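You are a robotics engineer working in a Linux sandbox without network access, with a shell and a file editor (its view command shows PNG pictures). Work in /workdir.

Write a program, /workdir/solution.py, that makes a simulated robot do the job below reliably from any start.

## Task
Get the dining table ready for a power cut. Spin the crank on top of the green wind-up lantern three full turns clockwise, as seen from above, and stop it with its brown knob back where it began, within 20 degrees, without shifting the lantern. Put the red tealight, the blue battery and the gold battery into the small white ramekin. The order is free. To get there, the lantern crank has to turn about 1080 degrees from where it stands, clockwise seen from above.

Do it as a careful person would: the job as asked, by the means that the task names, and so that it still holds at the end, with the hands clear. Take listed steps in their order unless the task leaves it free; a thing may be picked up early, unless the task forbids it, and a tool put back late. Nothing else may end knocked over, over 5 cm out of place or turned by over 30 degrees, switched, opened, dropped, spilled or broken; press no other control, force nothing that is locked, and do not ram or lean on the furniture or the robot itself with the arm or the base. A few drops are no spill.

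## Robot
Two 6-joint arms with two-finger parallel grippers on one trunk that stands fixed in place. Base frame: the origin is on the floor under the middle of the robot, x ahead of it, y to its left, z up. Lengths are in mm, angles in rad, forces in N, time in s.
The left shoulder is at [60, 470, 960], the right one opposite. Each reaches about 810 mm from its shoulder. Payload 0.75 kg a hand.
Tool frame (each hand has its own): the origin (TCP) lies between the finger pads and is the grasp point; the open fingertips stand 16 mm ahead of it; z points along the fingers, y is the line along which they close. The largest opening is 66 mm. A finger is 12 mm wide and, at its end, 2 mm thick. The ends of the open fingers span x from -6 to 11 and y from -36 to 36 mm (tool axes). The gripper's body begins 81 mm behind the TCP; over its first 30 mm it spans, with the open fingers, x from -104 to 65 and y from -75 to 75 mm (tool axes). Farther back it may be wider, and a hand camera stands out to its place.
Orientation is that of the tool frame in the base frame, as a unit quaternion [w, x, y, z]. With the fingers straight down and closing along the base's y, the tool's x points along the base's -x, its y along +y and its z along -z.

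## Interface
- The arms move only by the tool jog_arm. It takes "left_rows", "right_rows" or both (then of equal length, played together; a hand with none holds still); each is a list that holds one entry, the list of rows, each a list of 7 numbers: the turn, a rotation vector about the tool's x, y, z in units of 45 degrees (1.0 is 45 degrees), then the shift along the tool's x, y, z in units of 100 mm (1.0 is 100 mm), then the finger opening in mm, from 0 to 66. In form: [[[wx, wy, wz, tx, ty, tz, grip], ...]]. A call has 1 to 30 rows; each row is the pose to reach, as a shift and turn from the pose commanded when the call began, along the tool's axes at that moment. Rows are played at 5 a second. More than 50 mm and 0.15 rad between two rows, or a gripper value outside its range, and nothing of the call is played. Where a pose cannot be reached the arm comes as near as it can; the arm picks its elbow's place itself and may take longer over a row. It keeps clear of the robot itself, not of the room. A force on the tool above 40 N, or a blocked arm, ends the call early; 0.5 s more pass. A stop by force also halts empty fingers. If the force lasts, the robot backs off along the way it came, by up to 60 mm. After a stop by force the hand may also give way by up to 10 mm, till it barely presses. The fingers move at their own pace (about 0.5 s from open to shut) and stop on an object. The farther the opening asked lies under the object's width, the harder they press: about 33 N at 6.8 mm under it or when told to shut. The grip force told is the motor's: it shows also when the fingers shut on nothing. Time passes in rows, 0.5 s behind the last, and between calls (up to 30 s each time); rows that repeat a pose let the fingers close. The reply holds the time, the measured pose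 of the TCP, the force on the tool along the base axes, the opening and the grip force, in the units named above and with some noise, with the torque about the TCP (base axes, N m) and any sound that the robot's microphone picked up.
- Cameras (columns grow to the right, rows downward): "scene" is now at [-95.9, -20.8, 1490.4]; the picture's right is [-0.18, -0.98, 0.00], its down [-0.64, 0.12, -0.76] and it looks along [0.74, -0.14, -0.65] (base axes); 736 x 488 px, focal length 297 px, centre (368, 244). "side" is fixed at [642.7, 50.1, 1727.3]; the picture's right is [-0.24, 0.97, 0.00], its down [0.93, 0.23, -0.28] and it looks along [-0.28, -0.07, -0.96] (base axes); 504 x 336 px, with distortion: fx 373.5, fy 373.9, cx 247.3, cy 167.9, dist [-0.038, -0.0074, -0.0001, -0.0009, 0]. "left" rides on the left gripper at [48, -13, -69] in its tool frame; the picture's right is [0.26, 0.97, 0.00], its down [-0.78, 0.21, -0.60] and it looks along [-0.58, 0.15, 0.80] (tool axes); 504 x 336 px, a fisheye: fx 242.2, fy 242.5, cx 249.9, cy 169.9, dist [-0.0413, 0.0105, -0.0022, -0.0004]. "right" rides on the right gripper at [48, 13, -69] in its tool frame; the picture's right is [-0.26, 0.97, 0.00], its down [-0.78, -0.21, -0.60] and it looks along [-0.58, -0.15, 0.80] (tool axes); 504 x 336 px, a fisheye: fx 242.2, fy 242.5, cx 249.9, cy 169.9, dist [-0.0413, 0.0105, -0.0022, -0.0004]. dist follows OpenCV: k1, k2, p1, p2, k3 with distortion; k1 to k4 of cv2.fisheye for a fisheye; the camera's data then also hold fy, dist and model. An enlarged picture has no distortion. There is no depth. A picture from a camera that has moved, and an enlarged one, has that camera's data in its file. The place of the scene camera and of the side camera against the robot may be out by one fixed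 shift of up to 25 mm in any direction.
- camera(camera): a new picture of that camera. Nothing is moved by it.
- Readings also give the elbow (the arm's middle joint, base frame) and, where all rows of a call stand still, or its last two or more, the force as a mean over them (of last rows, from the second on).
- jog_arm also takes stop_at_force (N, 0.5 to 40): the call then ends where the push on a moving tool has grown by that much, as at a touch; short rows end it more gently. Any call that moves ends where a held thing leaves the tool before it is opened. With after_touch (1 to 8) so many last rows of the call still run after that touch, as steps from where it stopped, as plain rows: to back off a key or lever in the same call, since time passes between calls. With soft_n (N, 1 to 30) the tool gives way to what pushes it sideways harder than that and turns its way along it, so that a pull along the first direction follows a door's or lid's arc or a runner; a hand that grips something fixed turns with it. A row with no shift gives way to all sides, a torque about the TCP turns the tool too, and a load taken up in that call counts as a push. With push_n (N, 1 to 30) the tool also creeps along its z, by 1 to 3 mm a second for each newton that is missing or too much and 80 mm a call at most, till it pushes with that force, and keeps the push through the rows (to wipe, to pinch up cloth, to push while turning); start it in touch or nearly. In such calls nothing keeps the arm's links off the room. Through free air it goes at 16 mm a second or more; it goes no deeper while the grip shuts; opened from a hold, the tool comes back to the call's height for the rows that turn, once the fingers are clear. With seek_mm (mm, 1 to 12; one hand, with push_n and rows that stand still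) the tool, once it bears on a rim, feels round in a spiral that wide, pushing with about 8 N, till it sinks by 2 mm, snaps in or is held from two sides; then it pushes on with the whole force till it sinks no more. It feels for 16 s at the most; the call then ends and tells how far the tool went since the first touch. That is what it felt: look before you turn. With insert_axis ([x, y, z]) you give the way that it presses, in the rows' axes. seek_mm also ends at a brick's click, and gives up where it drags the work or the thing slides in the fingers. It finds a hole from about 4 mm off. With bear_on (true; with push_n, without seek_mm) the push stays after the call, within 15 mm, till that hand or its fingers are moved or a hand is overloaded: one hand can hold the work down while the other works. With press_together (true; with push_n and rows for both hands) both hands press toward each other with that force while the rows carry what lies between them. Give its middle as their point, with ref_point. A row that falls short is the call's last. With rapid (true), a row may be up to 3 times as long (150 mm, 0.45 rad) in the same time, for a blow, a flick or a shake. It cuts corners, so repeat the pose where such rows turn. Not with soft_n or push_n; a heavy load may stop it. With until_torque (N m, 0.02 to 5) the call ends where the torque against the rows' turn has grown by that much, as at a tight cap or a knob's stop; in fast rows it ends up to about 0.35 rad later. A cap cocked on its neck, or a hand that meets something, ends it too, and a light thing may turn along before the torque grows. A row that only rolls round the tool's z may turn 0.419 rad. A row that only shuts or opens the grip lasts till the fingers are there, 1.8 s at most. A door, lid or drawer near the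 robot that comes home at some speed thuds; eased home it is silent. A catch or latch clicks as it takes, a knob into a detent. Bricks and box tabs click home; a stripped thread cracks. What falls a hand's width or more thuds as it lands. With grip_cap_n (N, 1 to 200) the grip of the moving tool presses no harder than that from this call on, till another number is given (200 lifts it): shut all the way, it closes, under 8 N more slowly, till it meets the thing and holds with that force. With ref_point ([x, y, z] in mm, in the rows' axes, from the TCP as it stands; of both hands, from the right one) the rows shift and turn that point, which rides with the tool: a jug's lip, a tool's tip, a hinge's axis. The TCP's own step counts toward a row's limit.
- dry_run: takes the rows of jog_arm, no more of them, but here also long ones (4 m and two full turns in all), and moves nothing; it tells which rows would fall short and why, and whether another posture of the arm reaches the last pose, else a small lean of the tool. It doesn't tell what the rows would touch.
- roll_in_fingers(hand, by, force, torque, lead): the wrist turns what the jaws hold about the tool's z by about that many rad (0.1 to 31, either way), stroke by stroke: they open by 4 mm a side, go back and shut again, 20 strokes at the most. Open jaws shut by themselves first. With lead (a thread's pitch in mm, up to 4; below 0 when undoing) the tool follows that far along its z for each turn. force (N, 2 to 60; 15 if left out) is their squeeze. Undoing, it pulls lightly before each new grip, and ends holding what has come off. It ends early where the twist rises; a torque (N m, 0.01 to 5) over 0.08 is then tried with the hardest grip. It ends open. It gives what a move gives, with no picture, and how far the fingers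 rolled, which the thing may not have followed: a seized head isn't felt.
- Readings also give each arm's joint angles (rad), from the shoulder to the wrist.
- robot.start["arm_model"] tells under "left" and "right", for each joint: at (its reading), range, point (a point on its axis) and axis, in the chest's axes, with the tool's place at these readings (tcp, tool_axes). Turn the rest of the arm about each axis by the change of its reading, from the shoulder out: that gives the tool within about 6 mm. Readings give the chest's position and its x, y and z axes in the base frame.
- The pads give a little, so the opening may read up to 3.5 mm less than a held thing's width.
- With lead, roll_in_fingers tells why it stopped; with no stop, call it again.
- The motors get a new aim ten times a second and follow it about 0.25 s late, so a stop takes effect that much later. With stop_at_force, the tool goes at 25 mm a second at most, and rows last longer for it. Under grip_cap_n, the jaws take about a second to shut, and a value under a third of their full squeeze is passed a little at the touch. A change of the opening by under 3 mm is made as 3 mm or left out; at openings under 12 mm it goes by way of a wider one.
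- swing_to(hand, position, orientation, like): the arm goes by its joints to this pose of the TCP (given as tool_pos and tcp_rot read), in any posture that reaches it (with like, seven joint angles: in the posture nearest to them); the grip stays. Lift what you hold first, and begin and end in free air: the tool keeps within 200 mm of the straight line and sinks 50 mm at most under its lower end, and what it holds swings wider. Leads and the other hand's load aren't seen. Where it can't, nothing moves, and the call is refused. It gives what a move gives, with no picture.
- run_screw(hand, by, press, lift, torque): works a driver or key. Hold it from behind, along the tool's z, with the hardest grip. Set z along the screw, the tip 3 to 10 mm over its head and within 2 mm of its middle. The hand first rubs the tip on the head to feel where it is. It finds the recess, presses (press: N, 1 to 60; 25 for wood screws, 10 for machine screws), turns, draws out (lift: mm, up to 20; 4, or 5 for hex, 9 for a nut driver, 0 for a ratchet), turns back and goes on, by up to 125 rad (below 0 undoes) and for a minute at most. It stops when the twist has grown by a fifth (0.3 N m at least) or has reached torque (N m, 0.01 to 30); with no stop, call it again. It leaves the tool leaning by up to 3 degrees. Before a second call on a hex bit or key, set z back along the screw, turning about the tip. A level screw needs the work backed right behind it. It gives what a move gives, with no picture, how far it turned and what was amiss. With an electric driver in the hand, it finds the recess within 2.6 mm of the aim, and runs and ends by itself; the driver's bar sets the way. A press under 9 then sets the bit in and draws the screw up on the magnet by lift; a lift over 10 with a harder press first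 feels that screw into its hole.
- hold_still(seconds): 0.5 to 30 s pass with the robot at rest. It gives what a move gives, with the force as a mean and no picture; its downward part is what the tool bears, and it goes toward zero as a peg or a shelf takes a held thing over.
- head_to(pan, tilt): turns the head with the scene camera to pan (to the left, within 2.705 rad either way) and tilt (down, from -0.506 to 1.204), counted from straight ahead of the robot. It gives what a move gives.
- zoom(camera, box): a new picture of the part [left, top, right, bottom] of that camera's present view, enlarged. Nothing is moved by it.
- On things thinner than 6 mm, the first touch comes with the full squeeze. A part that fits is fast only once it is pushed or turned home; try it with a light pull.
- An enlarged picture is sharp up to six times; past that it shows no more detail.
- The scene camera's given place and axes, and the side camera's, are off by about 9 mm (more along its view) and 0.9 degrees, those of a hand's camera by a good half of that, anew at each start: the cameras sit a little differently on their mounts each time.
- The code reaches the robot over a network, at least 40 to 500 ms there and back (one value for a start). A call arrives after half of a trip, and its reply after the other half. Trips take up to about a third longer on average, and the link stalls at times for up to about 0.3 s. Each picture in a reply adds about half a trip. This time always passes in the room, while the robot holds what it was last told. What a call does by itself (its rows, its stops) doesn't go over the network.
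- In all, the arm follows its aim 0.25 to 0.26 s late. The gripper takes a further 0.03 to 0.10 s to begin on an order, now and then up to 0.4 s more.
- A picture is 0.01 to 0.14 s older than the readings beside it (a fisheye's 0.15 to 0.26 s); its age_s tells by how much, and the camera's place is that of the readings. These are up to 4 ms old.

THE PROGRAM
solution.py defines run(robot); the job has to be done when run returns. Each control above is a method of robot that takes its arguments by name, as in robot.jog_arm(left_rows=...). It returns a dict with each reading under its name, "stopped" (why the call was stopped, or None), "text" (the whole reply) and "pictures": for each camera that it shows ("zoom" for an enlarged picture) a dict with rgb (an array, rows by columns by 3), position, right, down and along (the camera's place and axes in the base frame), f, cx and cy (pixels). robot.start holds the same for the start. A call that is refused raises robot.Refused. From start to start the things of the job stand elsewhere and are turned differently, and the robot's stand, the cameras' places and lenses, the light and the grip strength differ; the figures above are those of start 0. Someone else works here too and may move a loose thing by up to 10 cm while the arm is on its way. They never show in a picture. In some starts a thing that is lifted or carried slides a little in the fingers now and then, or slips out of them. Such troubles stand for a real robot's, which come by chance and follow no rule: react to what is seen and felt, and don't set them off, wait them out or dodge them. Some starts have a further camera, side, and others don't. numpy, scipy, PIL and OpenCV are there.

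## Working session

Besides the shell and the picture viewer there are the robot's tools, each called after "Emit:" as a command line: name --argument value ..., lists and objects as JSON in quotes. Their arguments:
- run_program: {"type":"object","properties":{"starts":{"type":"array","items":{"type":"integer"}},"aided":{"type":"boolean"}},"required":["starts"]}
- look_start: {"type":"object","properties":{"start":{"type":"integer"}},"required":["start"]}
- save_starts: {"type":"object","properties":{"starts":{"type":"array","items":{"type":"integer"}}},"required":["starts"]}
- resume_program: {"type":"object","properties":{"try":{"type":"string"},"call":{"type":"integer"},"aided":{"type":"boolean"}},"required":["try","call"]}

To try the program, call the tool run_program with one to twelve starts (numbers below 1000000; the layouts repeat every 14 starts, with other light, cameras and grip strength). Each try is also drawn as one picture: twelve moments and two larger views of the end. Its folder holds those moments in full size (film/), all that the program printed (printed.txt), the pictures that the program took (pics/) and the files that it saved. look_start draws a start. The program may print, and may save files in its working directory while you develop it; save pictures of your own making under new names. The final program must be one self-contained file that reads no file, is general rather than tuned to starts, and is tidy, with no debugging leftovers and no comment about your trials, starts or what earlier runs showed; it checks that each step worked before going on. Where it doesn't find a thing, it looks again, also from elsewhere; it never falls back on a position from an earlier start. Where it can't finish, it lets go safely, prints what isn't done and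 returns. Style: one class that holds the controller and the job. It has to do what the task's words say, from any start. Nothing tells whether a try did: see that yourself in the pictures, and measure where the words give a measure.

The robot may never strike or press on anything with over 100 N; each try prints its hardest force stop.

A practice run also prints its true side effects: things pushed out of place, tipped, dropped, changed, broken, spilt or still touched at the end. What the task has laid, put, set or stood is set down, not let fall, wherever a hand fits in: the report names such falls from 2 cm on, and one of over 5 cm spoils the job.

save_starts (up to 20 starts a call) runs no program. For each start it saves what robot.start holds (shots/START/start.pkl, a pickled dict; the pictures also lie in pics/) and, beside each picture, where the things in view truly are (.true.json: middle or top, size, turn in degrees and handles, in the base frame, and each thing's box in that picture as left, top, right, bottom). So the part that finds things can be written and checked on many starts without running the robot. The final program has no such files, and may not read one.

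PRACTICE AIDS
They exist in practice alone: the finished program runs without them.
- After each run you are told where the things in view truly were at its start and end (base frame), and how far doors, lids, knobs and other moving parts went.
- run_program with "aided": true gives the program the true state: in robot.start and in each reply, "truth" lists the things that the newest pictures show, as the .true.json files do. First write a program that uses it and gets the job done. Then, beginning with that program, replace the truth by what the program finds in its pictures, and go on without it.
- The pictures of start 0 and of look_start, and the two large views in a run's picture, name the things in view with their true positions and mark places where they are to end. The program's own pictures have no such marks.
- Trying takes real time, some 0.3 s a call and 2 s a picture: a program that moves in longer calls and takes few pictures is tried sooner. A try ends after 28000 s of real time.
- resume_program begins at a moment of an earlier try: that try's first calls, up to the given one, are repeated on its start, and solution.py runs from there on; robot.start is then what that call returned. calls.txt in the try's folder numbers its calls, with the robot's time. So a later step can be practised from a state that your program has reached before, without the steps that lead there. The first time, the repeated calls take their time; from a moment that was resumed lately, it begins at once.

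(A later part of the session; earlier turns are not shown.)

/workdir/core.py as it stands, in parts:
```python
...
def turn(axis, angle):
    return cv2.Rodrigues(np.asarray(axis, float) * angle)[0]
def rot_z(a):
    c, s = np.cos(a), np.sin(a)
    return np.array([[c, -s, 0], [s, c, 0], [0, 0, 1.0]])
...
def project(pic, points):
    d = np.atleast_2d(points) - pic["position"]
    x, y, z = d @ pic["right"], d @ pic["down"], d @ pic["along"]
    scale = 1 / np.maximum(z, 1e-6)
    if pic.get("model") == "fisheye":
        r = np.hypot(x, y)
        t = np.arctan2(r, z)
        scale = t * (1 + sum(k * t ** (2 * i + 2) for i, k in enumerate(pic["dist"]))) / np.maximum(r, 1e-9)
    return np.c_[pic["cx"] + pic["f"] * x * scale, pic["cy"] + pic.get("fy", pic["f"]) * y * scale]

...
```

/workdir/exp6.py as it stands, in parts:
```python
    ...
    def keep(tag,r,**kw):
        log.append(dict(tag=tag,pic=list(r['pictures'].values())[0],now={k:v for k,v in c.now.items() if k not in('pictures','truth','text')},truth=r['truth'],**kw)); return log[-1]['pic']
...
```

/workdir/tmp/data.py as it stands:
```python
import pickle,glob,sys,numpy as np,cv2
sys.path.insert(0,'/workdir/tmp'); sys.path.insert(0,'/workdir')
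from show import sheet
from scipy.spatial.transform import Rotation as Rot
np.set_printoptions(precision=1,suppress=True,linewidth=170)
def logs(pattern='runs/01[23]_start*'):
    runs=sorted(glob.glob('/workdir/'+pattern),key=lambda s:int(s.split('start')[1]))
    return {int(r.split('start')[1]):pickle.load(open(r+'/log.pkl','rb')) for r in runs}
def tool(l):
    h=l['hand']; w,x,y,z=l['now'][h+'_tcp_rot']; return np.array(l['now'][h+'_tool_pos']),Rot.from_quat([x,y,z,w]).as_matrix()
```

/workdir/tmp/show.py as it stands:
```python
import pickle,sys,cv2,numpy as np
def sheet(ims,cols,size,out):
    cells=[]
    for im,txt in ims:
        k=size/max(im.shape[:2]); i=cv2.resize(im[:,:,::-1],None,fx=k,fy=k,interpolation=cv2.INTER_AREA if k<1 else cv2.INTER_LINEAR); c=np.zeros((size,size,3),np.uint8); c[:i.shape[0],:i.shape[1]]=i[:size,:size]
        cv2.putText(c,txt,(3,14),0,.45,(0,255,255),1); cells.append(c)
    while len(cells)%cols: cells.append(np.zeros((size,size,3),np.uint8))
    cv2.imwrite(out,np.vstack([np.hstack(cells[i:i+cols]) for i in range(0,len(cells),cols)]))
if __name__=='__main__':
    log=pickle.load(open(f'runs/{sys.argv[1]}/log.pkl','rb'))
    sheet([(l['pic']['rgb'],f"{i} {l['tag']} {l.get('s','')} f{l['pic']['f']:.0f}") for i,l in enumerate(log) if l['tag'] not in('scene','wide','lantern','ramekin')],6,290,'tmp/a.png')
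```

View /workdir/tmp/a.png

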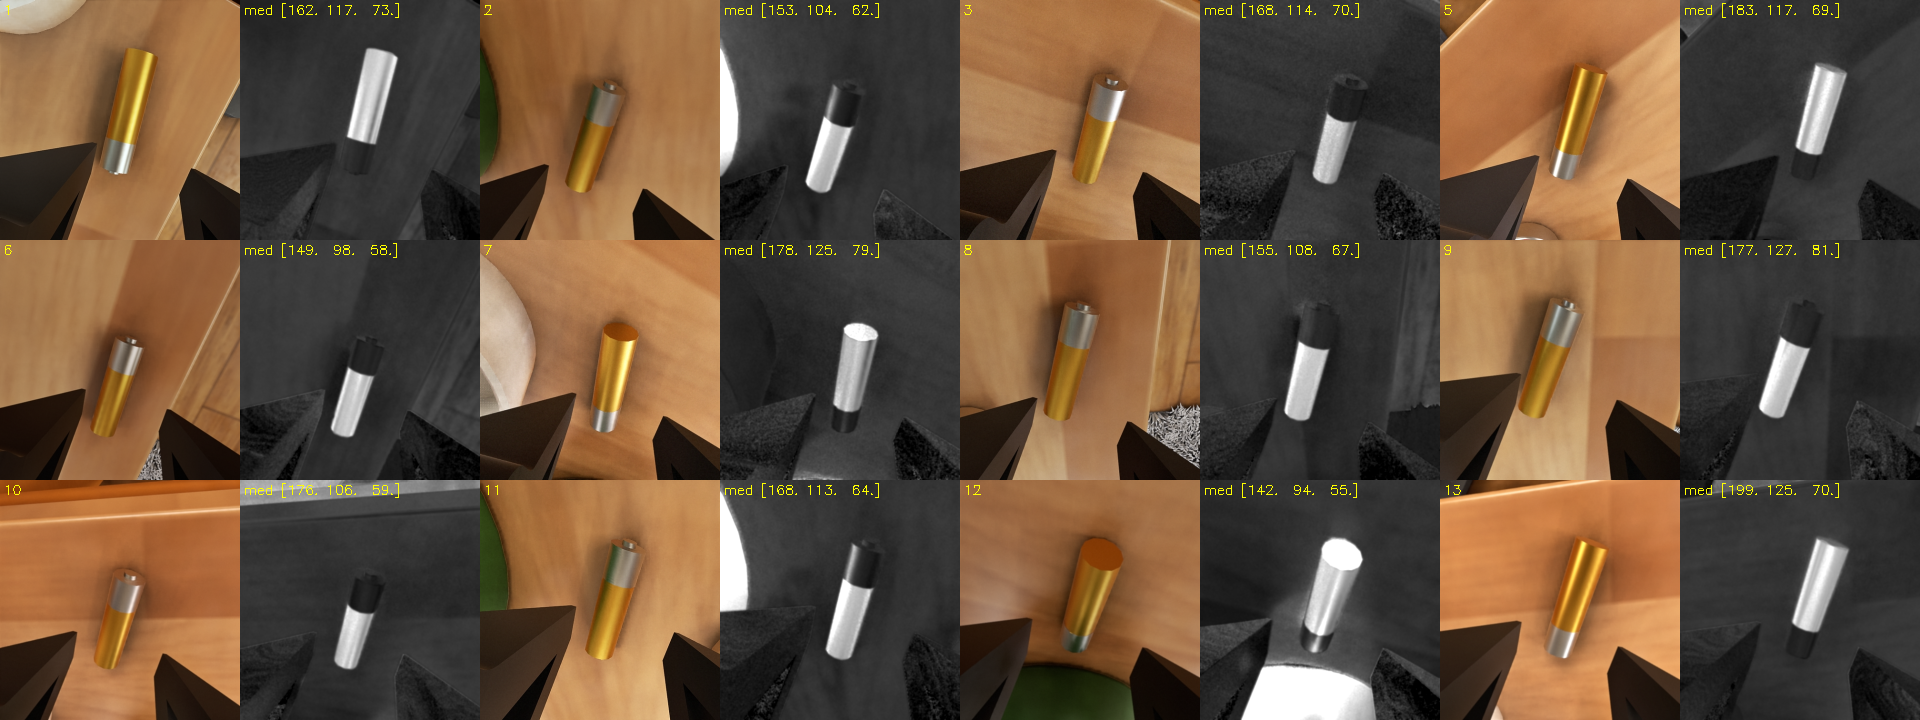

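```bash
cd /workdir && cat > vis.py <<'EOF'
from core import *

def silhouette(pic, points):
    return cv2.convexHull(project(pic, points).astype(np.float32))[:, 0].astype(float)

def sides(poly):
    edge = np.roll(poly, -1, 0) - poly
    length = np.maximum(np.linalg.norm(edge, axis=1), 1e-6)
    return edge, length, np.c_[edge[:, 1], -edge[:, 0]] / length[:, None]

def outside(poly, pixels):
    _, length, normal = sides(poly)
    poly, normal = poly[length > 0.05], normal[length > 0.05]
    return (pixels @ normal.T - (poly * normal).sum(1)).max(1)

def sample(image, pixels):
    return cv2.remap(image, pixels[..., 0].astype(np.float32), pixels[..., 1].astype(np.float32), cv2.INTER_LINEAR, borderMode=cv2.BORDER_REPLICATE)

def edges_near(score, poly, span, keep=None, count=120):
    edge, length, normal = sides(poly)
    ends = np.cumsum(length)
    s = (np.arange(count) + .5) * ends[-1] / count
    i = np.searchsorted(ends, s)
    at, normal = poly[i] + edge[i] * (1 - (ends[i] - s) / length[i])[:, None], normal[i]
    ok = ((at > 4) & (at < np.array(score.shape[::-1]) - 5)).all(1)
    if keep is not None: ok &= keep(at)
    at, normal = at[ok], normal[ok]
    if len(at) < 4: return at, np.zeros(len(at))
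    t = np.arange(-span - 3, span + 4.)
    prof = sample(score, at[:, None] + t[:, None] * normal[:, None])
    drop = prof[:, :-4] - prof[:, 4:]
    k = drop[:, 1:-1].argmax(1) + 1
    a, b, c = (drop[np.arange(len(k)), k + j] for j in (-1, 0, 1))
    off = t[k + 2] + np.clip(0.5 * (a - c) / np.minimum(a - 2 * b + c, -1e-6), -1, 1)
    return at + off[:, None] * normal, b
EOF
cat > tmp/fing.py <<'EOF'
import sys; sys.path.insert(0,'tmp')
from data import *
from vis import *
L=logs()
def finger(g,w,s,H=45):
    x0,x1,a,b,c,d,t=g
    return np.array([(x,s*y,16-h) for h in (0,H) for x in (x0-a*h,x1+b*h) for y in (w/2+c*h,w/2+t+d*h)])
g=np.array([-3,8.5,.38,.18,.13,.46,1.5])
items=[]
for s in L:
    for l in L[s]:
        if l['tag']=='tips_z' or (l['tag']=='ramekin_z' and l['s']==45):
            p,R=tool(l); pic=l['pic']; h=l['hand']
            loc=dict(pic,position=R.T@(pic['position']-p),right=R.T@pic['right'],down=R.T@pic['down'],along=R.T@pic['along'])
            sc=-cv2.GaussianBlur(np.log(pic['rgb'][...,0].astype(np.float32)+60),(0,0),1.2)
            items.append(dict(key=(s,h),pic=loc,w=l['now'][h+'_width'],sc=sc,tag=l['tag']))
keys=sorted({i['key'] for i in items}); off={k:np.zeros(3) for k in keys}
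def shifted(pic,d): return dict(pic,position=pic['position']+d)
def collect(it,g,d,span):
    out=[]
    for s in(1,-1):
        P=finger(g,it['w'],s); pic=shifted(it['pic'],d); poly=silhouette(pic,P); tip=project(pic,P[:4].mean(0))[0]
        e,b=edges_near(it['sc'],poly,span,lambda at:np.linalg.norm(at-tip,axis=1)<pic['f']*.15,count=300)
        out.append(e[b>0.35*np.percentile(b,75)] if len(b) else e)
    return out
def res(it,g,d,E):
    return np.concatenate([outside(silhouette(shifted(it['pic'],d),finger(g,it['w'],s)),e) for s,e in zip((1,-1),E)])
for span in (60,30,12,6,4,4,4):
    for k in keys:
        its=[i for i in items if i['key']==k and (span<20 or i['tag']=='tips_z')]
        for it in its: it['E']=collect(it,g,off[k],span)
        off[k]=least_squares(lambda d:np.concatenate([res(it,g,d,it['E']) for it in its]+[d/5]),off[k],loss='cauchy',f_scale=span/4,diff_step=None,x_scale=1,jac=lambda d:np.array([(np.concatenate([res(it,g,d+e,it['E'])-res(it,g,d-e,it['E']) for it in its]+[2*e/5]))/.1 for e in np.eye(3)*.05]).T).x
    if span<20:
        def F(x):
            return np.concatenate([res(it,x[:7],x[7:].reshape(-1,3)[keys.index(it['key'])],it['E']) for it in items]+[x[7:]/3*.3])
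        x=np.r_[g,np.concatenate([off[k] for k in keys])]
        for _ in range(3):
            r=F(x); J=np.array([(F(x+e)-r)/.02 for e in np.eye(len(x))*.02]).T; w=1/np.sqrt(1+r**2)
            x=x-np.linalg.lstsq(J*w[:,None],r*w,rcond=None)[0]
        g=x[:7]; off=dict(zip(keys,x[7:].reshape(-1,3)))
        print(span,np.round(g,3).tolist(),np.median(abs(r)),np.mean(abs(r)<1))
O=np.array([off[k] for k in keys]); print(O.T,O.mean(0),O.std(0))
pickle.dump((g,off),open('tmp/fing.pkl','wb'))
ims=[]
for it in items[:12]:
    im=it['pic']['rgb'].copy()
    for s in(1,-1): cv2.polylines(im,[(silhouette(shifted(it['pic'],off[it['key']]),finger(g,it['w'],s))*16).astype(np.int32)],True,(0,255,0),1,cv2.LINE_AA,4)
    ims.append((im,str(it['key'])))
sheet(ims,4,400,'tmp/a.png')
EOF
time python3 tmp/fing.py
```

```text
12 [-1.65, 8.799, 0.364, 0.186, 0.105, 0.465, 1.644] 1.4623738271656777 0.3996992481203008
6 [-0.978, 9.159, 0.357, 0.188, 0.1, 0.461, 1.701] 1.1189286204228246 0.47315332091868406
4 [0.226, 10.258, 0.354, 0.191, 0.099, 0.456, 1.732] 0.9612812978403262 0.5078390172943268
4 [0.723, 10.731, 0.354, 0.192, 0.099, 0.456, 1.733] 0.9363563657067289 0.51169543474754
4 [1.533, 11.541, 0.354, 0.192, 0.098, 0.456, 1.726] 0.9487998692513742 0.5110430436885378
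[[ -3.5  -5.4   6.7  -0.5   4.1  11.9   1.8  13.4   7.4   1.2   3.4   2.3   5.7   2.5  -3.2   4.    6.8   4.5  -6.8   8.2  -6.8   8.4  -3.8   2. ]
 [ -2.3  -1.1   3.   -2.4  -2.    3.6  -3.7   1.8   3.7   2.4  -5.    3.3   0.1  -2.5   1.5  -4.3   3.    0.8   0.3  -0.1   3.5  -3.6   1.7   2.1]
 [  7.7   5.8   3.5   3.6  -5.2  -6.5  -2.1  -7.9  -9.2   6.   -4.4  -0.9   0.   -4.8   0.2   0.7  -5.3  -1.7   4.4  -1.9  14.2 -11.1   2.5  -1.3]] [ 2.7  0.2 -0.6] [5.4 2.7 5.8]
real	0m20.197s
user	0m21.704s
sys	0m0.324s
```

View /workdir/tmp/a.png

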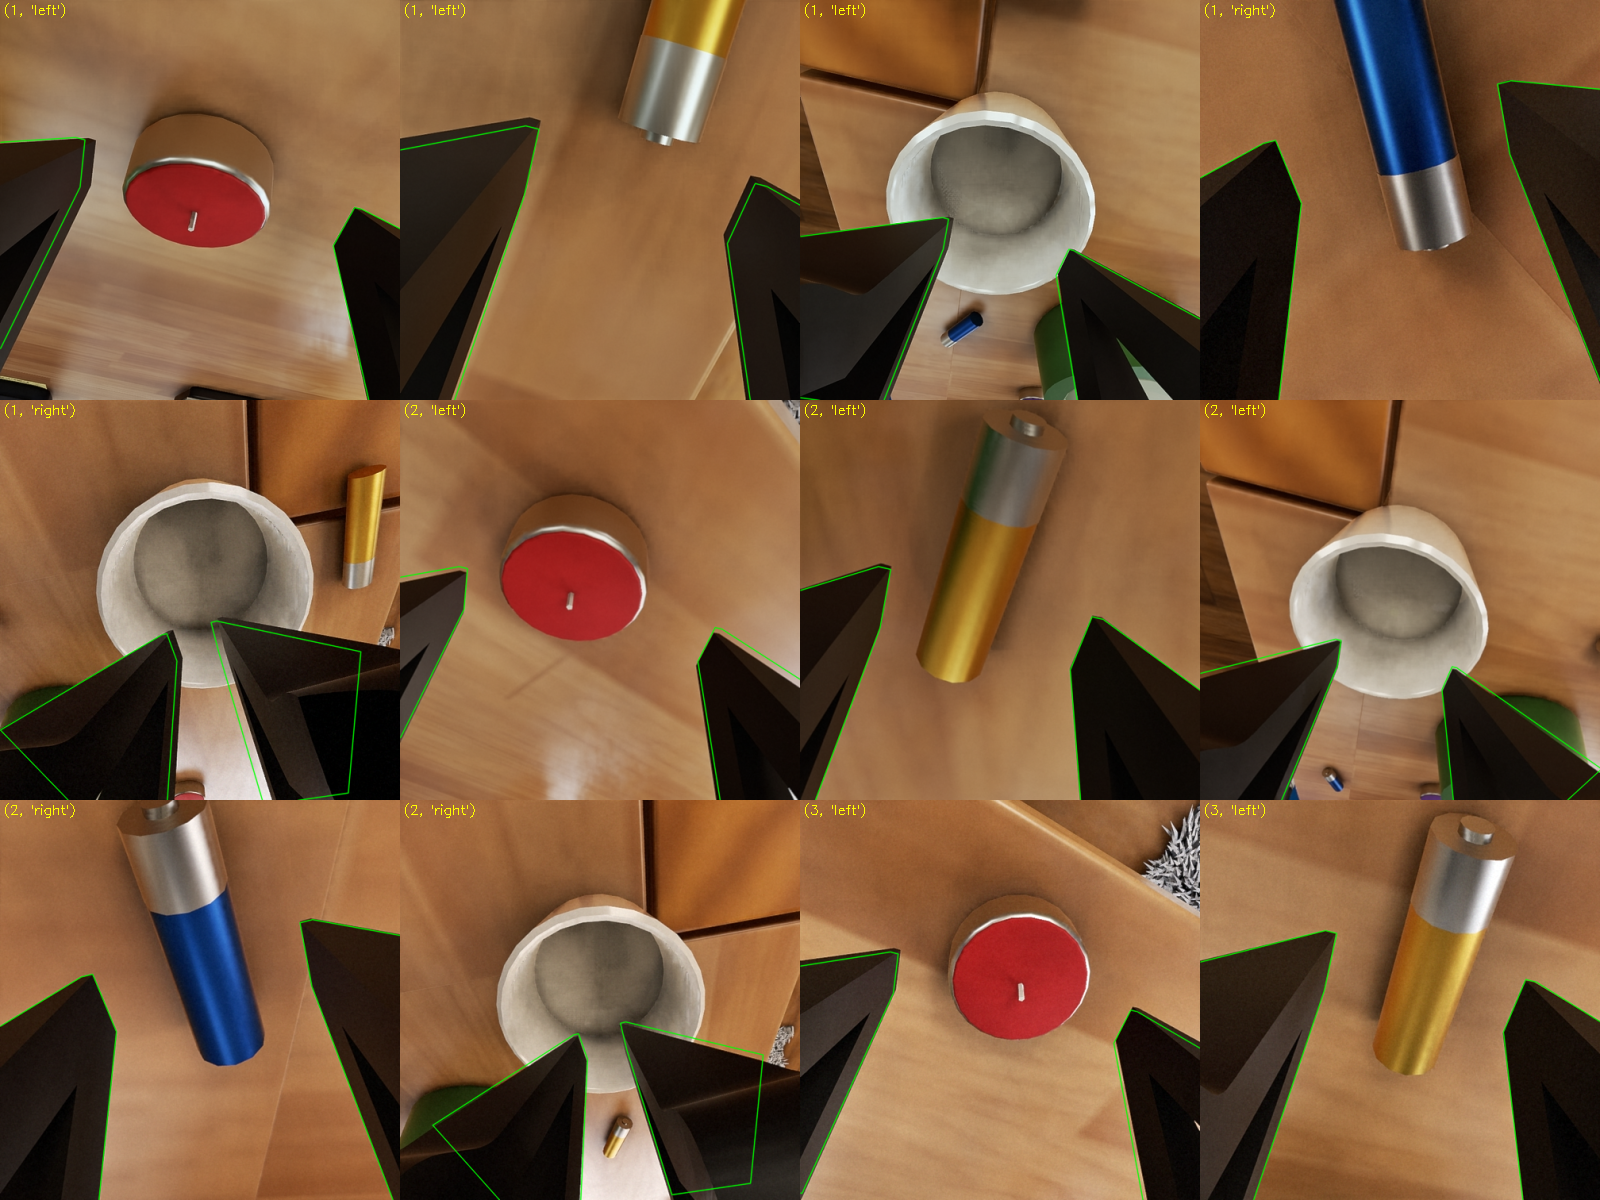

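```bash
cd /workdir && cat > tmp/fing2.py <<'EOF'
import sys; sys.path.insert(0,'tmp')
exec(open('tmp/fing.py').read().split("for span in (60")[0])
g=np.array([-2.5,7.7,.354,.19,.1,.456,1.7])
def gn(F,x,scale,n=6,h=.03):
    for _ in range(n):
        r=F(x); J=np.array([(F(x+e)-r)/h for e in np.eye(len(x))*h]).T; w=1/np.sqrt(1+(r/scale)**2)
        x=x-np.linalg.lstsq(J*w[:,None],r*w,rcond=None)[0]
    return x,F(x)
last=None
for it in items:
    d=np.zeros(3)
    for span in (60,40,20,10,5,4):
        E=collect(it,g,d,span); d,r=gn(lambda d:np.r_[res(it,g,d,E),d/10],d,span/4)
    if it['key']!=last: print(); print(it['key'],end=' ')
    last=it['key']; print(f"| w{it['w']:.0f} {d} {np.median(abs(r)):.1f}",end=' ')
EOF
time python3 tmp/fing2.py
```

```text
(1, 'left') | w56 [-6.5 -3.8  4.6] 0.5 | w30 [-7.3 -2.4  4.8] 0.4 | w38 [-6.9 -3.6  5.6] 0.4 
(1, 'right') | w30 [-9.3 -1.1  5.9] 0.2 | w14 [-9.7 -3.1  5.3] 0.2 
(2, 'left') | w56 [3.8 3.1 4. ] 0.5 | w30 [2.7 3.1 3.5] 0.4 | w38 [3.3 2.9 4.1] 0.3 
(2, 'right') | w30 [-4.4 -2.5  3.6] 0.3 | w14 [-3.5 -1.8  3.3] 0.2 
(3, 'left') | w56 [-0.6 -2.3 -5.6] 0.2 | w30 [ 0.2 -1.9 -5. ] 0.3 | w38 [ 0.9 -2.8 -4.2] 0.2 
(3, 'right') | w30 [ 8.   3.5 -6.5] 0.4 | w14 [ 8.2  4.1 -4.6] 0.3 
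(5, 'left') | w56 [-2.5 -3.6 -1.7] 0.3 | w30 [-1.9 -3.8 -2.4] 0.2 | w38 [-2.  -4.6 -2.4] 0.2 
(5, 'right') | w30 [ 9.5  1.8 -7.9] 0.2 | w14 [ 9.7  2.3 -5.1] 0.3 
(6, 'left') | w56 [ 4.6  2.9 -9.7] 0.7 | w30 [  3.8   3.7 -10.2] 0.6 | w38 [ 4.6  2.4 -8.7] 0.4 
(6, 'right') | w30 [-3.   2.5  6.8] 0.5 | w14 [-3.2  1.4  8. ] 0.2 
(7, 'left') | w56 [-0.7 -4.6 -5. ] 0.3 | w30 [-0.5 -5.1 -4.3] 0.2 | w38 [-1.3 -4.6 -5.5] 0.2 
(7, 'right') | w30 [-1.6  3.3 -0.9] 0.3 | w14 [-2.8  3.   2.1] 0.3 
(8, 'left') | w56 [2.4 0.2 0.4] 0.6 | w30 [ 1.6 -0.6  0. ] 1.0 | w38 [2.6 0.3 0.3] 0.5 
(8, 'right') | w30 [-1.4 -2.5 -4.7] 0.3 | w14 [-2.1 -2.7 -3. ] 0.2 
(9, 'left') | w56 [-7.3  1.6  0.2] 1.0 | w30 [-7.6  0.6  0.7] 0.7 | w38 [-6.8  1.6  1.5] 0.5 
(9, 'right') | w30 [ 0.1 -4.3  0.2] 0.7 | w14 [ 0.9 -3.3  0.7] 0.2 
(10, 'left') | w56 [ 2.8  2.3 -5. ] 0.4 | w30 [ 2.6  3.1 -5.3] 0.5 | w38 [ 2.9  3.1 -4.5] 0.4 
(10, 'right') | w30 [ 0.6  0.8 -1.6] 0.4 | w14 [1.7 2.6 1.1] 0.4 
(11, 'left') | w56 [-10.3  -0.3   3.6] 0.2 | w30 [-8.9  0.3  3.6] 0.3 | w38 [-10.9   0.5   4.6] 0.1 
(11, 'right') | w30 [ 4.2 -0.1 -2. ] 0.7 | w14 [3.6 0.7 0.4] 0.3 
(12, 'left') | w56 [-10.8   3.1  14.2] 0.3 | w30 [-10.7   3.6  14.3] 0.3 | w38 [-9.9  3.2 14.5] 0.2 
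(12, 'right') | w30 [  4.4  -3.6 -10.9] 0.5 | w14 [ 5.9 -6.  -9.8] 0.2 
(13, 'left') | w56 [-7.   1.   2.5] 0.4 | w30 [-7.7  1.7  2.5] 0.3 | w38 [-7.6  1.3  3.9] 0.2 
(13, 'right') | w30 [-2.   2.1 -1.2] 0.3 | w14 [-1.6  2.2  2.9] 0.2 
real	0m2.422s
user	0m2.376s
sys	0m0.241s
```

```bash
cd /workdir && cat >> tmp/data.py <<'EOF'
_M={}
def mount(s,h):
    if (s,h) not in _M:
        st=pickle.load(open(f'/workdir/shots/{s}/start.pkl','rb')); w,x,y,z=st[h+'_tcp_rot']; R=Rot.from_quat([x,y,z,w]).as_matrix()
        _M[s,h]=R.T@(st['pictures'][h]['position']-np.array(st[h+'_tool_pos']))
    return _M[s,h]
def gn(F,x,scale,n=6,h=.03):
    for _ in range(n):
        r=F(x); J=np.array([(F(x+e)-r)/h for e in np.eye(len(x))*h]).T; w=1/np.sqrt(1+(r/scale)**2)
        x=x-np.linalg.lstsq(J*w[:,None],r*w,rcond=None)[0]
    return x,F(x)
EOF
sed -i "s/position=R.T@(pic\['position'\]-p)/position=mount(s,h)/" tmp/fing.py && cat > tmp/fing3.py <<'EOF'
import sys; sys.path.insert(0,'tmp')
exec(open('tmp/fing.py').read().split("for span in (60")[0])
print([mount(s,'left') for s in (1,2,3)])
g=np.array([-2.5,7.7,.354,.19,.1,.456,1.7]); dw=0
for it in items: it['d']=np.zeros(3)
for it in items:
    d=it['d']
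    for span in (60,40,20,10,5,4):
        E=collect(it,g,d,span); d,r=gn(lambda d:np.r_[res(it,g,d,E),d/10],d,span/4)
    it['d']=d; it['E']=E
# joint: geometry, translation per hand, small rotation per picture
def F(x):
    gg=x[:7]; D=x[8:8+3*len(keys)].reshape(-1,3); W=x[8+3*len(keys):].reshape(-1,3); out=[]
    for it,w in zip(items,W):
        Q=turn(w,.01); p=it['pic']; j=dict(it,w=it['w']+x[7],pic=dict(p,right=Q@p['right'],down=Q@p['down'],along=Q@p['along']))
        out.append(res(j,gg,D[keys.index(it['key'])],it['E']))
    return np.concatenate(out+[W.ravel()*3,D.ravel()*.1,[(x[0]+x[1]-5)*30]])
x=np.r_[g,0,np.concatenate([np.mean([it['d'] for it in items if it['key']==k],0) for k in keys]),np.zeros(3*len(items))]
x,r=gn(F,x,1.,n=4,h=.01)
print(np.round(x[:8],3).tolist(),np.median(abs(r))); D=x[8:8+3*len(keys)].reshape(-1,3); print(D.mean(0),D.std(0),x[8+3*len(keys):].reshape(-1,3).std(0)*10)
pickle.dump((x[:8],dict(zip(keys,D))),open('tmp/fing.pkl','wb'))
EOF
time python3 tmp/fing3.py
```

```text
[array([ 46.7, -13.3, -69.1]), array([ 48. , -13.4, -69.4]), array([ 48.9, -13. , -69.3])]
[-2.507, 7.507, 0.318, 0.202, 0.085, 0.428, 1.613, 0.009] 0.1508463787214862
[-1.1 -0.5 -0.4] [5.7 2.9 5.6] [5.8 3.2 5.7]
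real	0m17.736s
user	0m18.095s
sys	0m0.396s
```

```bash
cd /workdir && cat >> vis.py <<'EOF'

def solve(residuals, x, scale, rounds=4):
    for _ in range(rounds):
        r = residuals(x)
        J = np.array([(residuals(x + e) - r) / 0.02 for e in np.eye(len(x)) * 0.02]).T
        w = 1 / np.sqrt(1 + (r / scale) ** 2); w[-len(x):] = 1
        x = x - np.linalg.lstsq(J * w[:, None], r * w, rcond=None)[0]
    return x

def fit(pic, score, shape, x0, doubt, spans=(16, 8, 4, 3), keep=None):
    """shape(x) -> points of a convex body"""
    x = x0 = np.array(x0, float)
    for span in spans:
        at, drop = edges_near(score, silhouette(pic, shape(x)), span, keep)
        if len(at) < 25: return x, 0.0
        at = at[drop > 0.3 * max(np.percentile(drop, 75), 1e-3)]
        if len(at) < 20: return x, 0.0
        x = solve(lambda x: np.r_[outside(silhouette(pic, shape(x)), at), (x - x0) / doubt * span / 2], x, span / 4)
    return x, np.sum(np.abs(outside(silhouette(pic, shape(x)), at)) < 1.6) / 120

def lathe(*profile):
    a = np.linspace(0, 2 * np.pi, 36, endpoint=False)
    return np.vstack([np.c_[r * np.cos(a), r * np.sin(a), np.full(36, z)] for r, z in profile])

def placed(points, x):
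    """x: position and turn (degrees; about x, y, then the heading)"""
    R = turn(np.radians([x[3], x[4], 0]), 1.0) @ rot_z(np.radians(x[5]))
    return x[:3] + points @ R.T

def colours(rgb, blur=1.0):
    r, g, b = np.moveaxis(np.log(cv2.GaussianBlur(rgb.astype(np.float32), (0, 0), blur) + 8), 2, 0)
    return r, g, b

def colour_of(name, rgb):
    r, g, b = colours(rgb)
    yellow = 2 * g - r - b
    yellow -= np.median(yellow)
    if name == "red tealight": return (yellow < -0.6) & (r - b > 0.7), np.clip(-yellow, 0, 1.0)
    if name == "blue battery": return (b - r > 0.45) & (g - r > 0.15), np.clip(b - r, -0.7, 0.7)
    if name == "gold battery": return (yellow > 0.33) & (r - g > 0.03) & (r > 4.0), np.clip(yellow, 0, 0.65)
    if name == "lantern": return (g - r > 0.12) & (g - b > 0.25), np.clip(g - r, -0.4, 0.3)
    if name == "ramekin": return (r - b < 0.36) & (g > 4.5), b

def on_plane(pic, pixels, z):
    d = pic["along"] + np.outer((pixels[:, 0] - pic["cx"]) / pic["f"], pic["right"]) + np.outer((pixels[:, 1] - pic["cy"]) / pic["f"], pic["down"])
    return pic["position"] + d * ((z - pic["position"][2]) / d[:, 2])[:, None]
EOF
cat > tmp/obj.py <<'EOF'
import sys; sys.path.insert(0,'tmp')
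from data import *
from vis import *
L=logs(); G,OFF=pickle.load(open('tmp/fing.pkl','rb'))
def finger(w,s,H=60):
    x0,x1,a,b,c,d,t=G[:7]
    return np.array([(x,s*y,16-h) for h in (0,H) for x in (x0-a*h,x1+b*h) for y in (w/2+c*h,w/2+t+d*h)])
def prep(s,l):
    p,R=tool(l); h=l['hand']; pic=dict(l['pic']); p=pic['position']-R@mount(s,h); pic['position']=pic['position']+R@OFF[s,h]
    polys=[silhouette(pic,p+finger(l['now'][h+'_width'],k)@R.T) for k in(1,-1)]
    return pic,p,R,(lambda at:np.all([outside(q,at)>7 for q in polys],0))
def blob(mask):
    n,lab,st,c=cv2.connectedComponentsWithStats(cv2.morphologyEx(mask.astype(np.uint8),cv2.MORPH_OPEN,np.ones((5,5),np.uint8)))
    if n<2: return None
    k=1+np.argmax(st[1:,4]/(1+np.linalg.norm(c[1:]-252,axis=1)/100)); return np.argwhere(lab==k)[:,::-1].astype(float)
WAX=lathe((18,7)); SLEEVE=lathe((7.15,-18),(7.15,18))[:,[2,0,1]]; RIM=lathe((42.5,0))
if __name__=='__main__':
  ims=[]; out={}
  for s in L:
    for l in L[s]:
        if l['tag'] not in('thing_z','ramekin_z'): continue
        t=l['thing']; name='ramekin' if t['name']=='ramekin' else 'red tealight' if t['name']=='tealight' else 'gold battery' if l['hand']=='left' else 'blue battery'
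        pic,p,R,keep=prep(s,l); mask,score=colour_of(name,pic['rgb']); px=blob(mask)
        if px is None or len(px)<1500: continue
        C=np.array(t['centre'],float)
        if name=='ramekin':
            C[2]=804; P=on_plane(pic,px,790); x0=[*np.median(P,0)[:2],804,0,0,0]; M=RIM; spans=(40,20,10,5,3)
        elif name=='red tealight':
            P=on_plane(pic,px,774); x0=[*P.mean(0)[:2],767,0,0,0]; M=WAX; spans=(16,8,4,3)
        else:
            P=on_plane(pic,px,767); v=np.linalg.svd(P[::9]-P.mean(0),full_matrices=False)[2][0]; x0=[*P.mean(0),0,0,np.degrees(np.arctan2(v[1],v[0]))]; M=SLEEVE; spans=(16,8,4,3)
        x,q=fit(pic,score,lambda x:placed(M,x),x0,np.array([20,20,20,3,3,20]),spans,keep)
        if np.linalg.norm(x[:3]-C)>40: continue
        out.setdefault((name,s,l['hand']),[]).append((l['s'],R.T@(x[:3]-C),x,q,C,t['yaw'],pic['position']))
        im=pic['rgb'].copy(); cv2.polylines(im,[(silhouette(pic,placed(M,x))*16).astype(np.int32)],True,(0,255,0),1,cv2.LINE_AA,4); ims.append((im,f"{s} {q:.2f}",name,l['s']))
  for k in sorted(out): print(k[0][:4],k[1],k[2][0],' | '.join(f"{e} t{x[3]:.0f},{x[4]:.0f} q{q:.2f}" for s_,e,x,q,*_ in out[k]))
  sheet([i[:2] for i in ims if i[2]=='ramekin'][:24],6,290,'tmp/a.png')
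EOF
time python3 tmp/obj.py
```

```text
blue 1 r [ 4.  -1.1 23.1] t-2,-0 q0.85 | [ 4.3 -1.4 19. ] t-2,-1 q0.88 | [ 4.7 -2.  15.9] t-2,-1 q0.87
blue 2 r [-15.3  -1.6  19.9] t0,1 q0.86 | [-16.2  -2.4  16.3] t-0,0 q0.84 | [-17.1  -2.4  13.5] t-0,1 q0.82
blue 3 r [  1.  -10.7  15.4] t-1,1 q0.93 | [ 0.4 -8.1 13.7] t0,0 q0.94 | [-0.4 -6.4 12.7] t0,0 q0.90
blue 5 r [-14.9   0.7  16.5] t-1,0 q0.89 | [-15.1   0.5  14.4] t-1,-0 q0.87 | [-14.5  -0.2  11.8] t-0,-0 q0.86
blue 6 r [-13.7   0.9  13.7] t-2,-3 q0.86 | [-12.2   0.7   7.7] t2,2 q0.69 | [-11.7   0.5   5.9] t2,-0 q0.74
blue 7 r [ 5.  -4.  12.3] t-1,0 q0.93 | [ 3.2 -3.5 10.7] t-0,1 q0.93 | [ 1.9 -3.3  9.8] t0,0 q0.91
blue 8 r [-25.1  -3.5  27.3] t-1,2 q0.89 | [-24.5  -1.5  20.9] t-0,1 q0.85 | [-23.6  -1.5  17.4] t0,-1 q0.83
blue 9 r [-17.1  -0.6  24. ] t0,1 q0.86 | [-17.1  -1.3  19.2] t0,1 q0.83 | [-17.7  -1.1  14. ] t-0,1 q0.83
blue 10 r [-15.6  -1.1  10.8] t3,-2 q0.92 | [-15.5   0.1   9.7] t2,-0 q0.93 | [-16.5   1.3   8.9] t0,0 q0.93
blue 11 r [ 1.  -0.8 13.1] t0,0 q0.93 | [ 0.8 -0.6 12.9] t1,1 q0.92 | [ 0.8 -1.3 10.7] t1,0 q0.89
blue 12 r [-10.5  -2.7  14.6] t-3,1 q0.85 | [-11.7  -5.1  14.7] t-0,1 q0.85 | [-11.4  -6.1  12.4] t-1,1 q0.84
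blue 13 r [-13.4   1.5  19.1] t-1,0 q0.88 | [-13.5  -0.3  15.2] t-1,-0 q0.85 | [-12.6  -0.9  13.7] t-1,0 q0.84
gold 1 l [10.3 -5.5  8.9] t-2,-1 q0.86 | [ 9.9 -2.8 14.9] t1,0 q0.87 | [10.6  0.8 13.4] t1,0 q0.87
gold 2 l [-13.8   0.2  20.6] t-0,1 q0.86 | [-12.1  -0.7  16. ] t-0,0 q0.83 | [-11.5  -1.   13.3] t-0,-0 q0.84
gold 3 l [-8.6  1.  12.6] t0,0 q0.82 | [-10.5   4.   11.2] t1,1 q0.80 | [-11.7   5.9   8.6] t1,0 q0.79
gold 5 l [10.1 -1.2 14.3] t1,0 q0.92 | [ 9.3 -0.8 12. ] t1,0 q0.92 | [10.  -0.5  9.3] t1,-0 q0.86
gold 6 l [-22.7   2.3  17.8] t-0,0 q0.91 | [-19.4   0.7  13. ] t-1,1 q0.86 | [-17.9   0.6  11.3] t-0,0 q0.86
gold 7 l [ 3.1 -4.6  0.9] t0,-4 q0.97 | [ 3.3 -1.4 -1.7] t-2,-3 q0.95 | [ 3.1  1.2 -2.8] t-2,-3 q0.92
gold 8 l [-5.7 -7.9 15.7] t-0,2 q0.88 | [-7.1 -5.4 11.3] t-2,3 q0.86 | [-8.5 -4.1  9. ] t-1,2 q0.84
gold 9 l [-17.2  -7.   17.3] t-0,0 q0.79 | [-14.6  -6.5  12.7] t-0,1 q0.82 | [-13.3  -6.7  10.3] t-0,0 q0.83
gold 10 l [-19.1  -0.4  16.6] t1,0 q0.79
gold 11 l [-15.4   3.2  19.6] t-0,-0 q0.86 | [-15.3   1.4  14.3] t0,-0 q0.85 | [-15.1   1.2  12.7] t-0,0 q0.83
gold 12 l [3.  2.9 8. ] t-4,-3 q0.88 | [2.4 3.6 4.2] t-3,-2 q0.78 | [3.6 3.3 2. ] t-2,-2 q0.68
gold 13 l [ 7.3  5.4 14.7] t2,1 q0.92 | [ 6.2  3.9 12.9] t1,-0 q0.91 | [ 5.4  3.2 10.6] t1,1 q0.90
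rame 1 l [-6.8 -4.4  1. ] t-0,-2 q0.91 | [-5.  -5.5 -1.3] t-1,-2 q0.78
rame 1 r [-2.   2.   0.8] t-0,-1 q0.82 | [-2.4  2.8 -0.9] t0,-1 q0.71
rame 2 l [-2.4 -0.9 -0.9] t2,-2 q0.82 | [ 2.4 -3.2 -1.5] t-2,-5 q0.34
rame 2 r [-1.  -0.6 -2.3] t0,0 q0.81 | [-0.9 -1.  -2.2] t1,0 q0.73
rame 3 l [ 4.6 -4.2 -9.5] t-0,-0 q0.46 | [ 2.4  2.2 -6.2] t-2,1 q0.48
rame 3 r [ 1.2 -8.9 -3.8] t-3,-2 q0.85 | [ 0.5 -6.4 -2.9] t-2,-2 q0.76
rame 5 l [ 5.1  5.2 -1.8] t3,1 q0.88 | [4.1 5.  0.2] t3,1 q0.82
rame 5 r [ 4.4 -1.4 -2.7] t-0,1 q0.93 | [ 2.7 -2.1 -3.4] t-0,1 q0.72
rame 6 l [ 6.   6.9 -1.6] t-1,-3 q0.42 | [1.8 4.2 1.4] t4,-2 q0.72
rame 6 r [-7.5  5.4 -4.6] t1,-2 q0.82 | [-5.7  5.8 -3.2] t1,-2 q0.73
rame 7 l [  3.6 -13.2  -7.8] t-4,4 q0.88 | [ 3.8 -8.1 -7.2] t-4,4 q0.79
rame 7 r [-0.7 -2.7 -4.9] t-1,-1 q0.84 | [-0.7 -1.1 -4.4] t-0,-2 q0.68
rame 8 l [ -6.5 -10.7  -8. ] t-2,-2 q0.42 | [-6.9 -7.2 -5.5] t-3,1 q0.57
rame 8 r [-5.8  1.2 -3.7] t-0,-2 q0.77 | [-5.2  1.9 -2.7] t0,-2 q0.71
rame 9 l [-8.5 -1.9 -2.6] t1,-3 q0.77 | [-6.8 -4.2 -1.9] t1,-4 q0.77
rame 9 r [-1.6  0.3 -6.5] t1,1 q0.86 | [-1.9 -0.7 -6. ] t1,2 q0.69
rame 10 l [-9.2 -5.1 -2.5] t1,-3 q0.53 | [-3.6 -2.9 -1.9] t1,-3 q0.46
rame 10 r [ 4.9 -1.6 -3.9] t0,2 q0.92 | [ 4.4 -3.2 -2.7] t0,2 q0.78
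rame 11 l [3.3 1.5 1.7] t1,-0 q0.88 | [ 0.9  0.8 -0.8] t1,-0 q0.78
rame 11 r [ 1.3  2.  -1.1] t0,0 q0.85 | [-0.5  2.1 -2.8] t0,-0 q0.72
rame 12 l [-2.1 -0.7 -3.8] t0,1 q0.68 | [-2.   1.5 -2.3] t-0,1 q0.61
rame 12 r [-7.7 -0.4 -3.1] t-0,-3 q0.82 | [-6.3  1.8 -2.6] t-0,-3 q0.70
rame 13 l [ 1.5  2.3 -0.9] t2,-2 q0.61 | [3.8 0.4 0.6] t-0,-5 q0.36
rame 13 r [ 5.8 -5.5 -2.6] t-1,2 q0.90 | [ 4.1 -5.8 -2.4] t-1,2 q0.79
red  1 l [-6.9  0.  -1.3] t-0,-3 q1.00 | [-5.7 -1.1  0.8] t-0,-3 q1.00 | [-5.8 -1.7 -1.2] t-0,-3 q1.00
red  2 l [-1.5 -0.1  1.4] t2,-1 q1.00 | [-1.6 -1.5  1.3] t2,-1 q1.00 | [-1.8 -2.7  1.2] t2,-1 q1.00
red  3 l [ 1.4 -4.  -1.1] t-4,3 q1.00 | [ 0.9 -1.3 -1.3] t-4,2 q1.00 | [ 0.5  0.8 -1. ] t-4,2 q1.00
red  5 l [ 7.2 -4.9  3.1] t1,1 q1.00 | [ 4.6 -2.2  2.7] t1,1 q1.00 | [ 4.1 -1.7  2. ] t1,1 q1.00
red  6 l [0.6 2.3 4.6] t4,-2 q1.00
red  7 l [-7.3 -6.6 -8. ] t-6,2 q1.00 | [-5.3 -3.3 -8. ] t-6,2 q1.00 | [-3.8 -1.5 -8. ] t-6,2 q1.00
red  8 l [ -3.8 -10.5  -1.6] t-4,-0 q1.00 | [-2.1 -7.2  0.3] t-4,-0 q1.00 | [-2.7 -6.1 -1.3] t-4,-0 q1.00
red  9 l [-7.  -0.3  0.7] t1,-3 q1.00 | [-5.4 -2.5  1.2] t2,-3 q1.00 | [-4.5 -3.5  1.6] t2,-4 q1.00
red  10 l [-3.2 -0.2  0. ] t3,-2 q1.00 | [-4.4 -2.8  2.9] t2,-3 q1.00 | [-3.6 -3.1  2.3] t3,-3 q1.00
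red  11 l [-0.2  2.6 -0.1] t-0,-0 q1.00 | [-0.5  1.1  1.7] t-0,-1 q1.00 | [-0.5  1.1  2.3] t0,-1 q1.00
red  12 l [-3.4 -0.9  0.9] t-1,0 q1.00 | [-3.3  0.1  1.5] t-1,0 q1.00 | [-3.5  0.4  0.4] t-1,0 q1.00
red  13 l [ 0.  -0.7  2.2] t3,-1 q1.00 | [-0.3 -1.2  2.2] t3,-1 q1.00 | [-0.7 -1.8  2.8] t3,-1 q1.00
real	0m5.892s
user	0m5.733s
sys	0m0.451s
```

View /workdir/tmp/a.png

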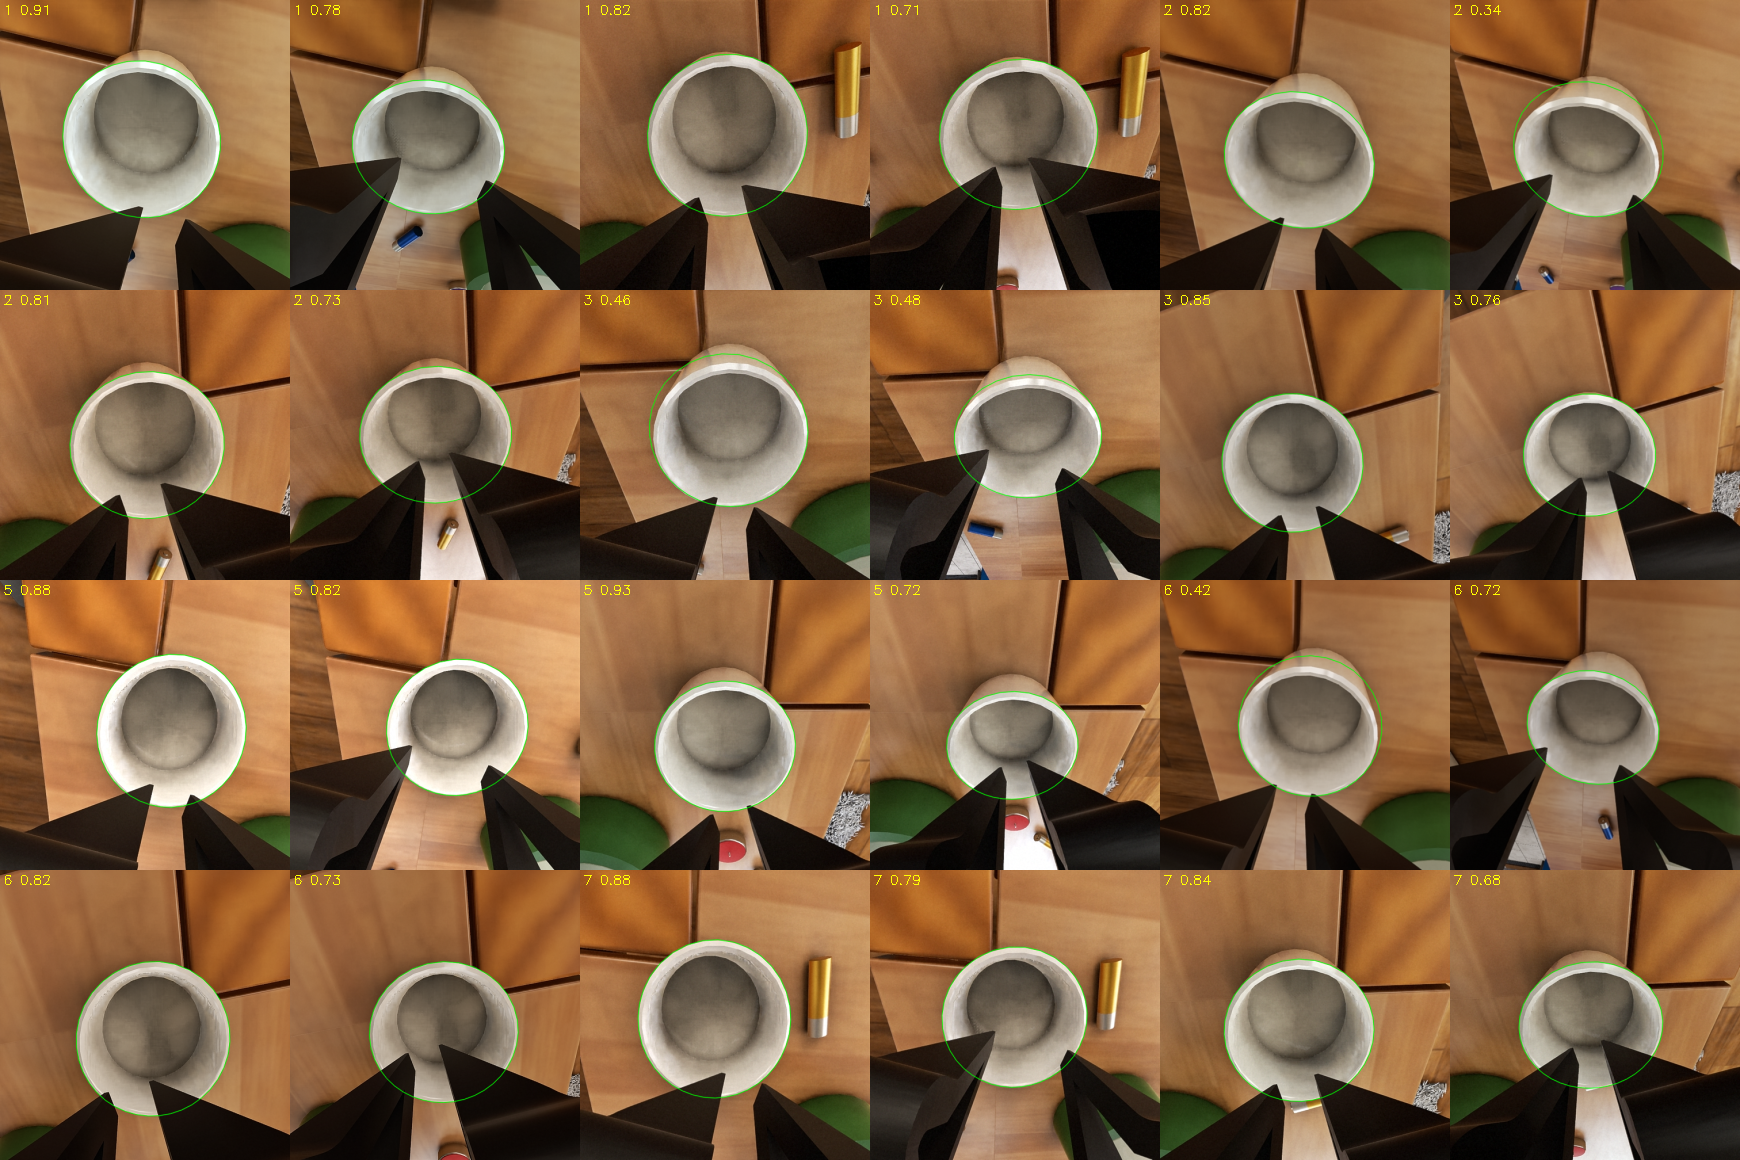

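```bash
cd /workdir && python3 - <<'EOF'
import sys; sys.path.insert(0,'tmp')
from data import *
L=logs(); ims=[]
for s in (1,9):
    l=[l for l in L[s] if l['tag']=='lantern'][0]; ims.append((l['pic']['rgb'][:,124:612],'scene'))
    k=[l for l in L[s] if l['tag']=='knob_z']; c=[l for l in L[s] if l['tag']=='cap_z']
    ims+= [(k[1]['pic']['rgb'],'knob'),(c[0]['pic']['rgb'],'cap')]
sheet(ims,3,560,'tmp/a.png')
EOF
```

```text
(no output)
```

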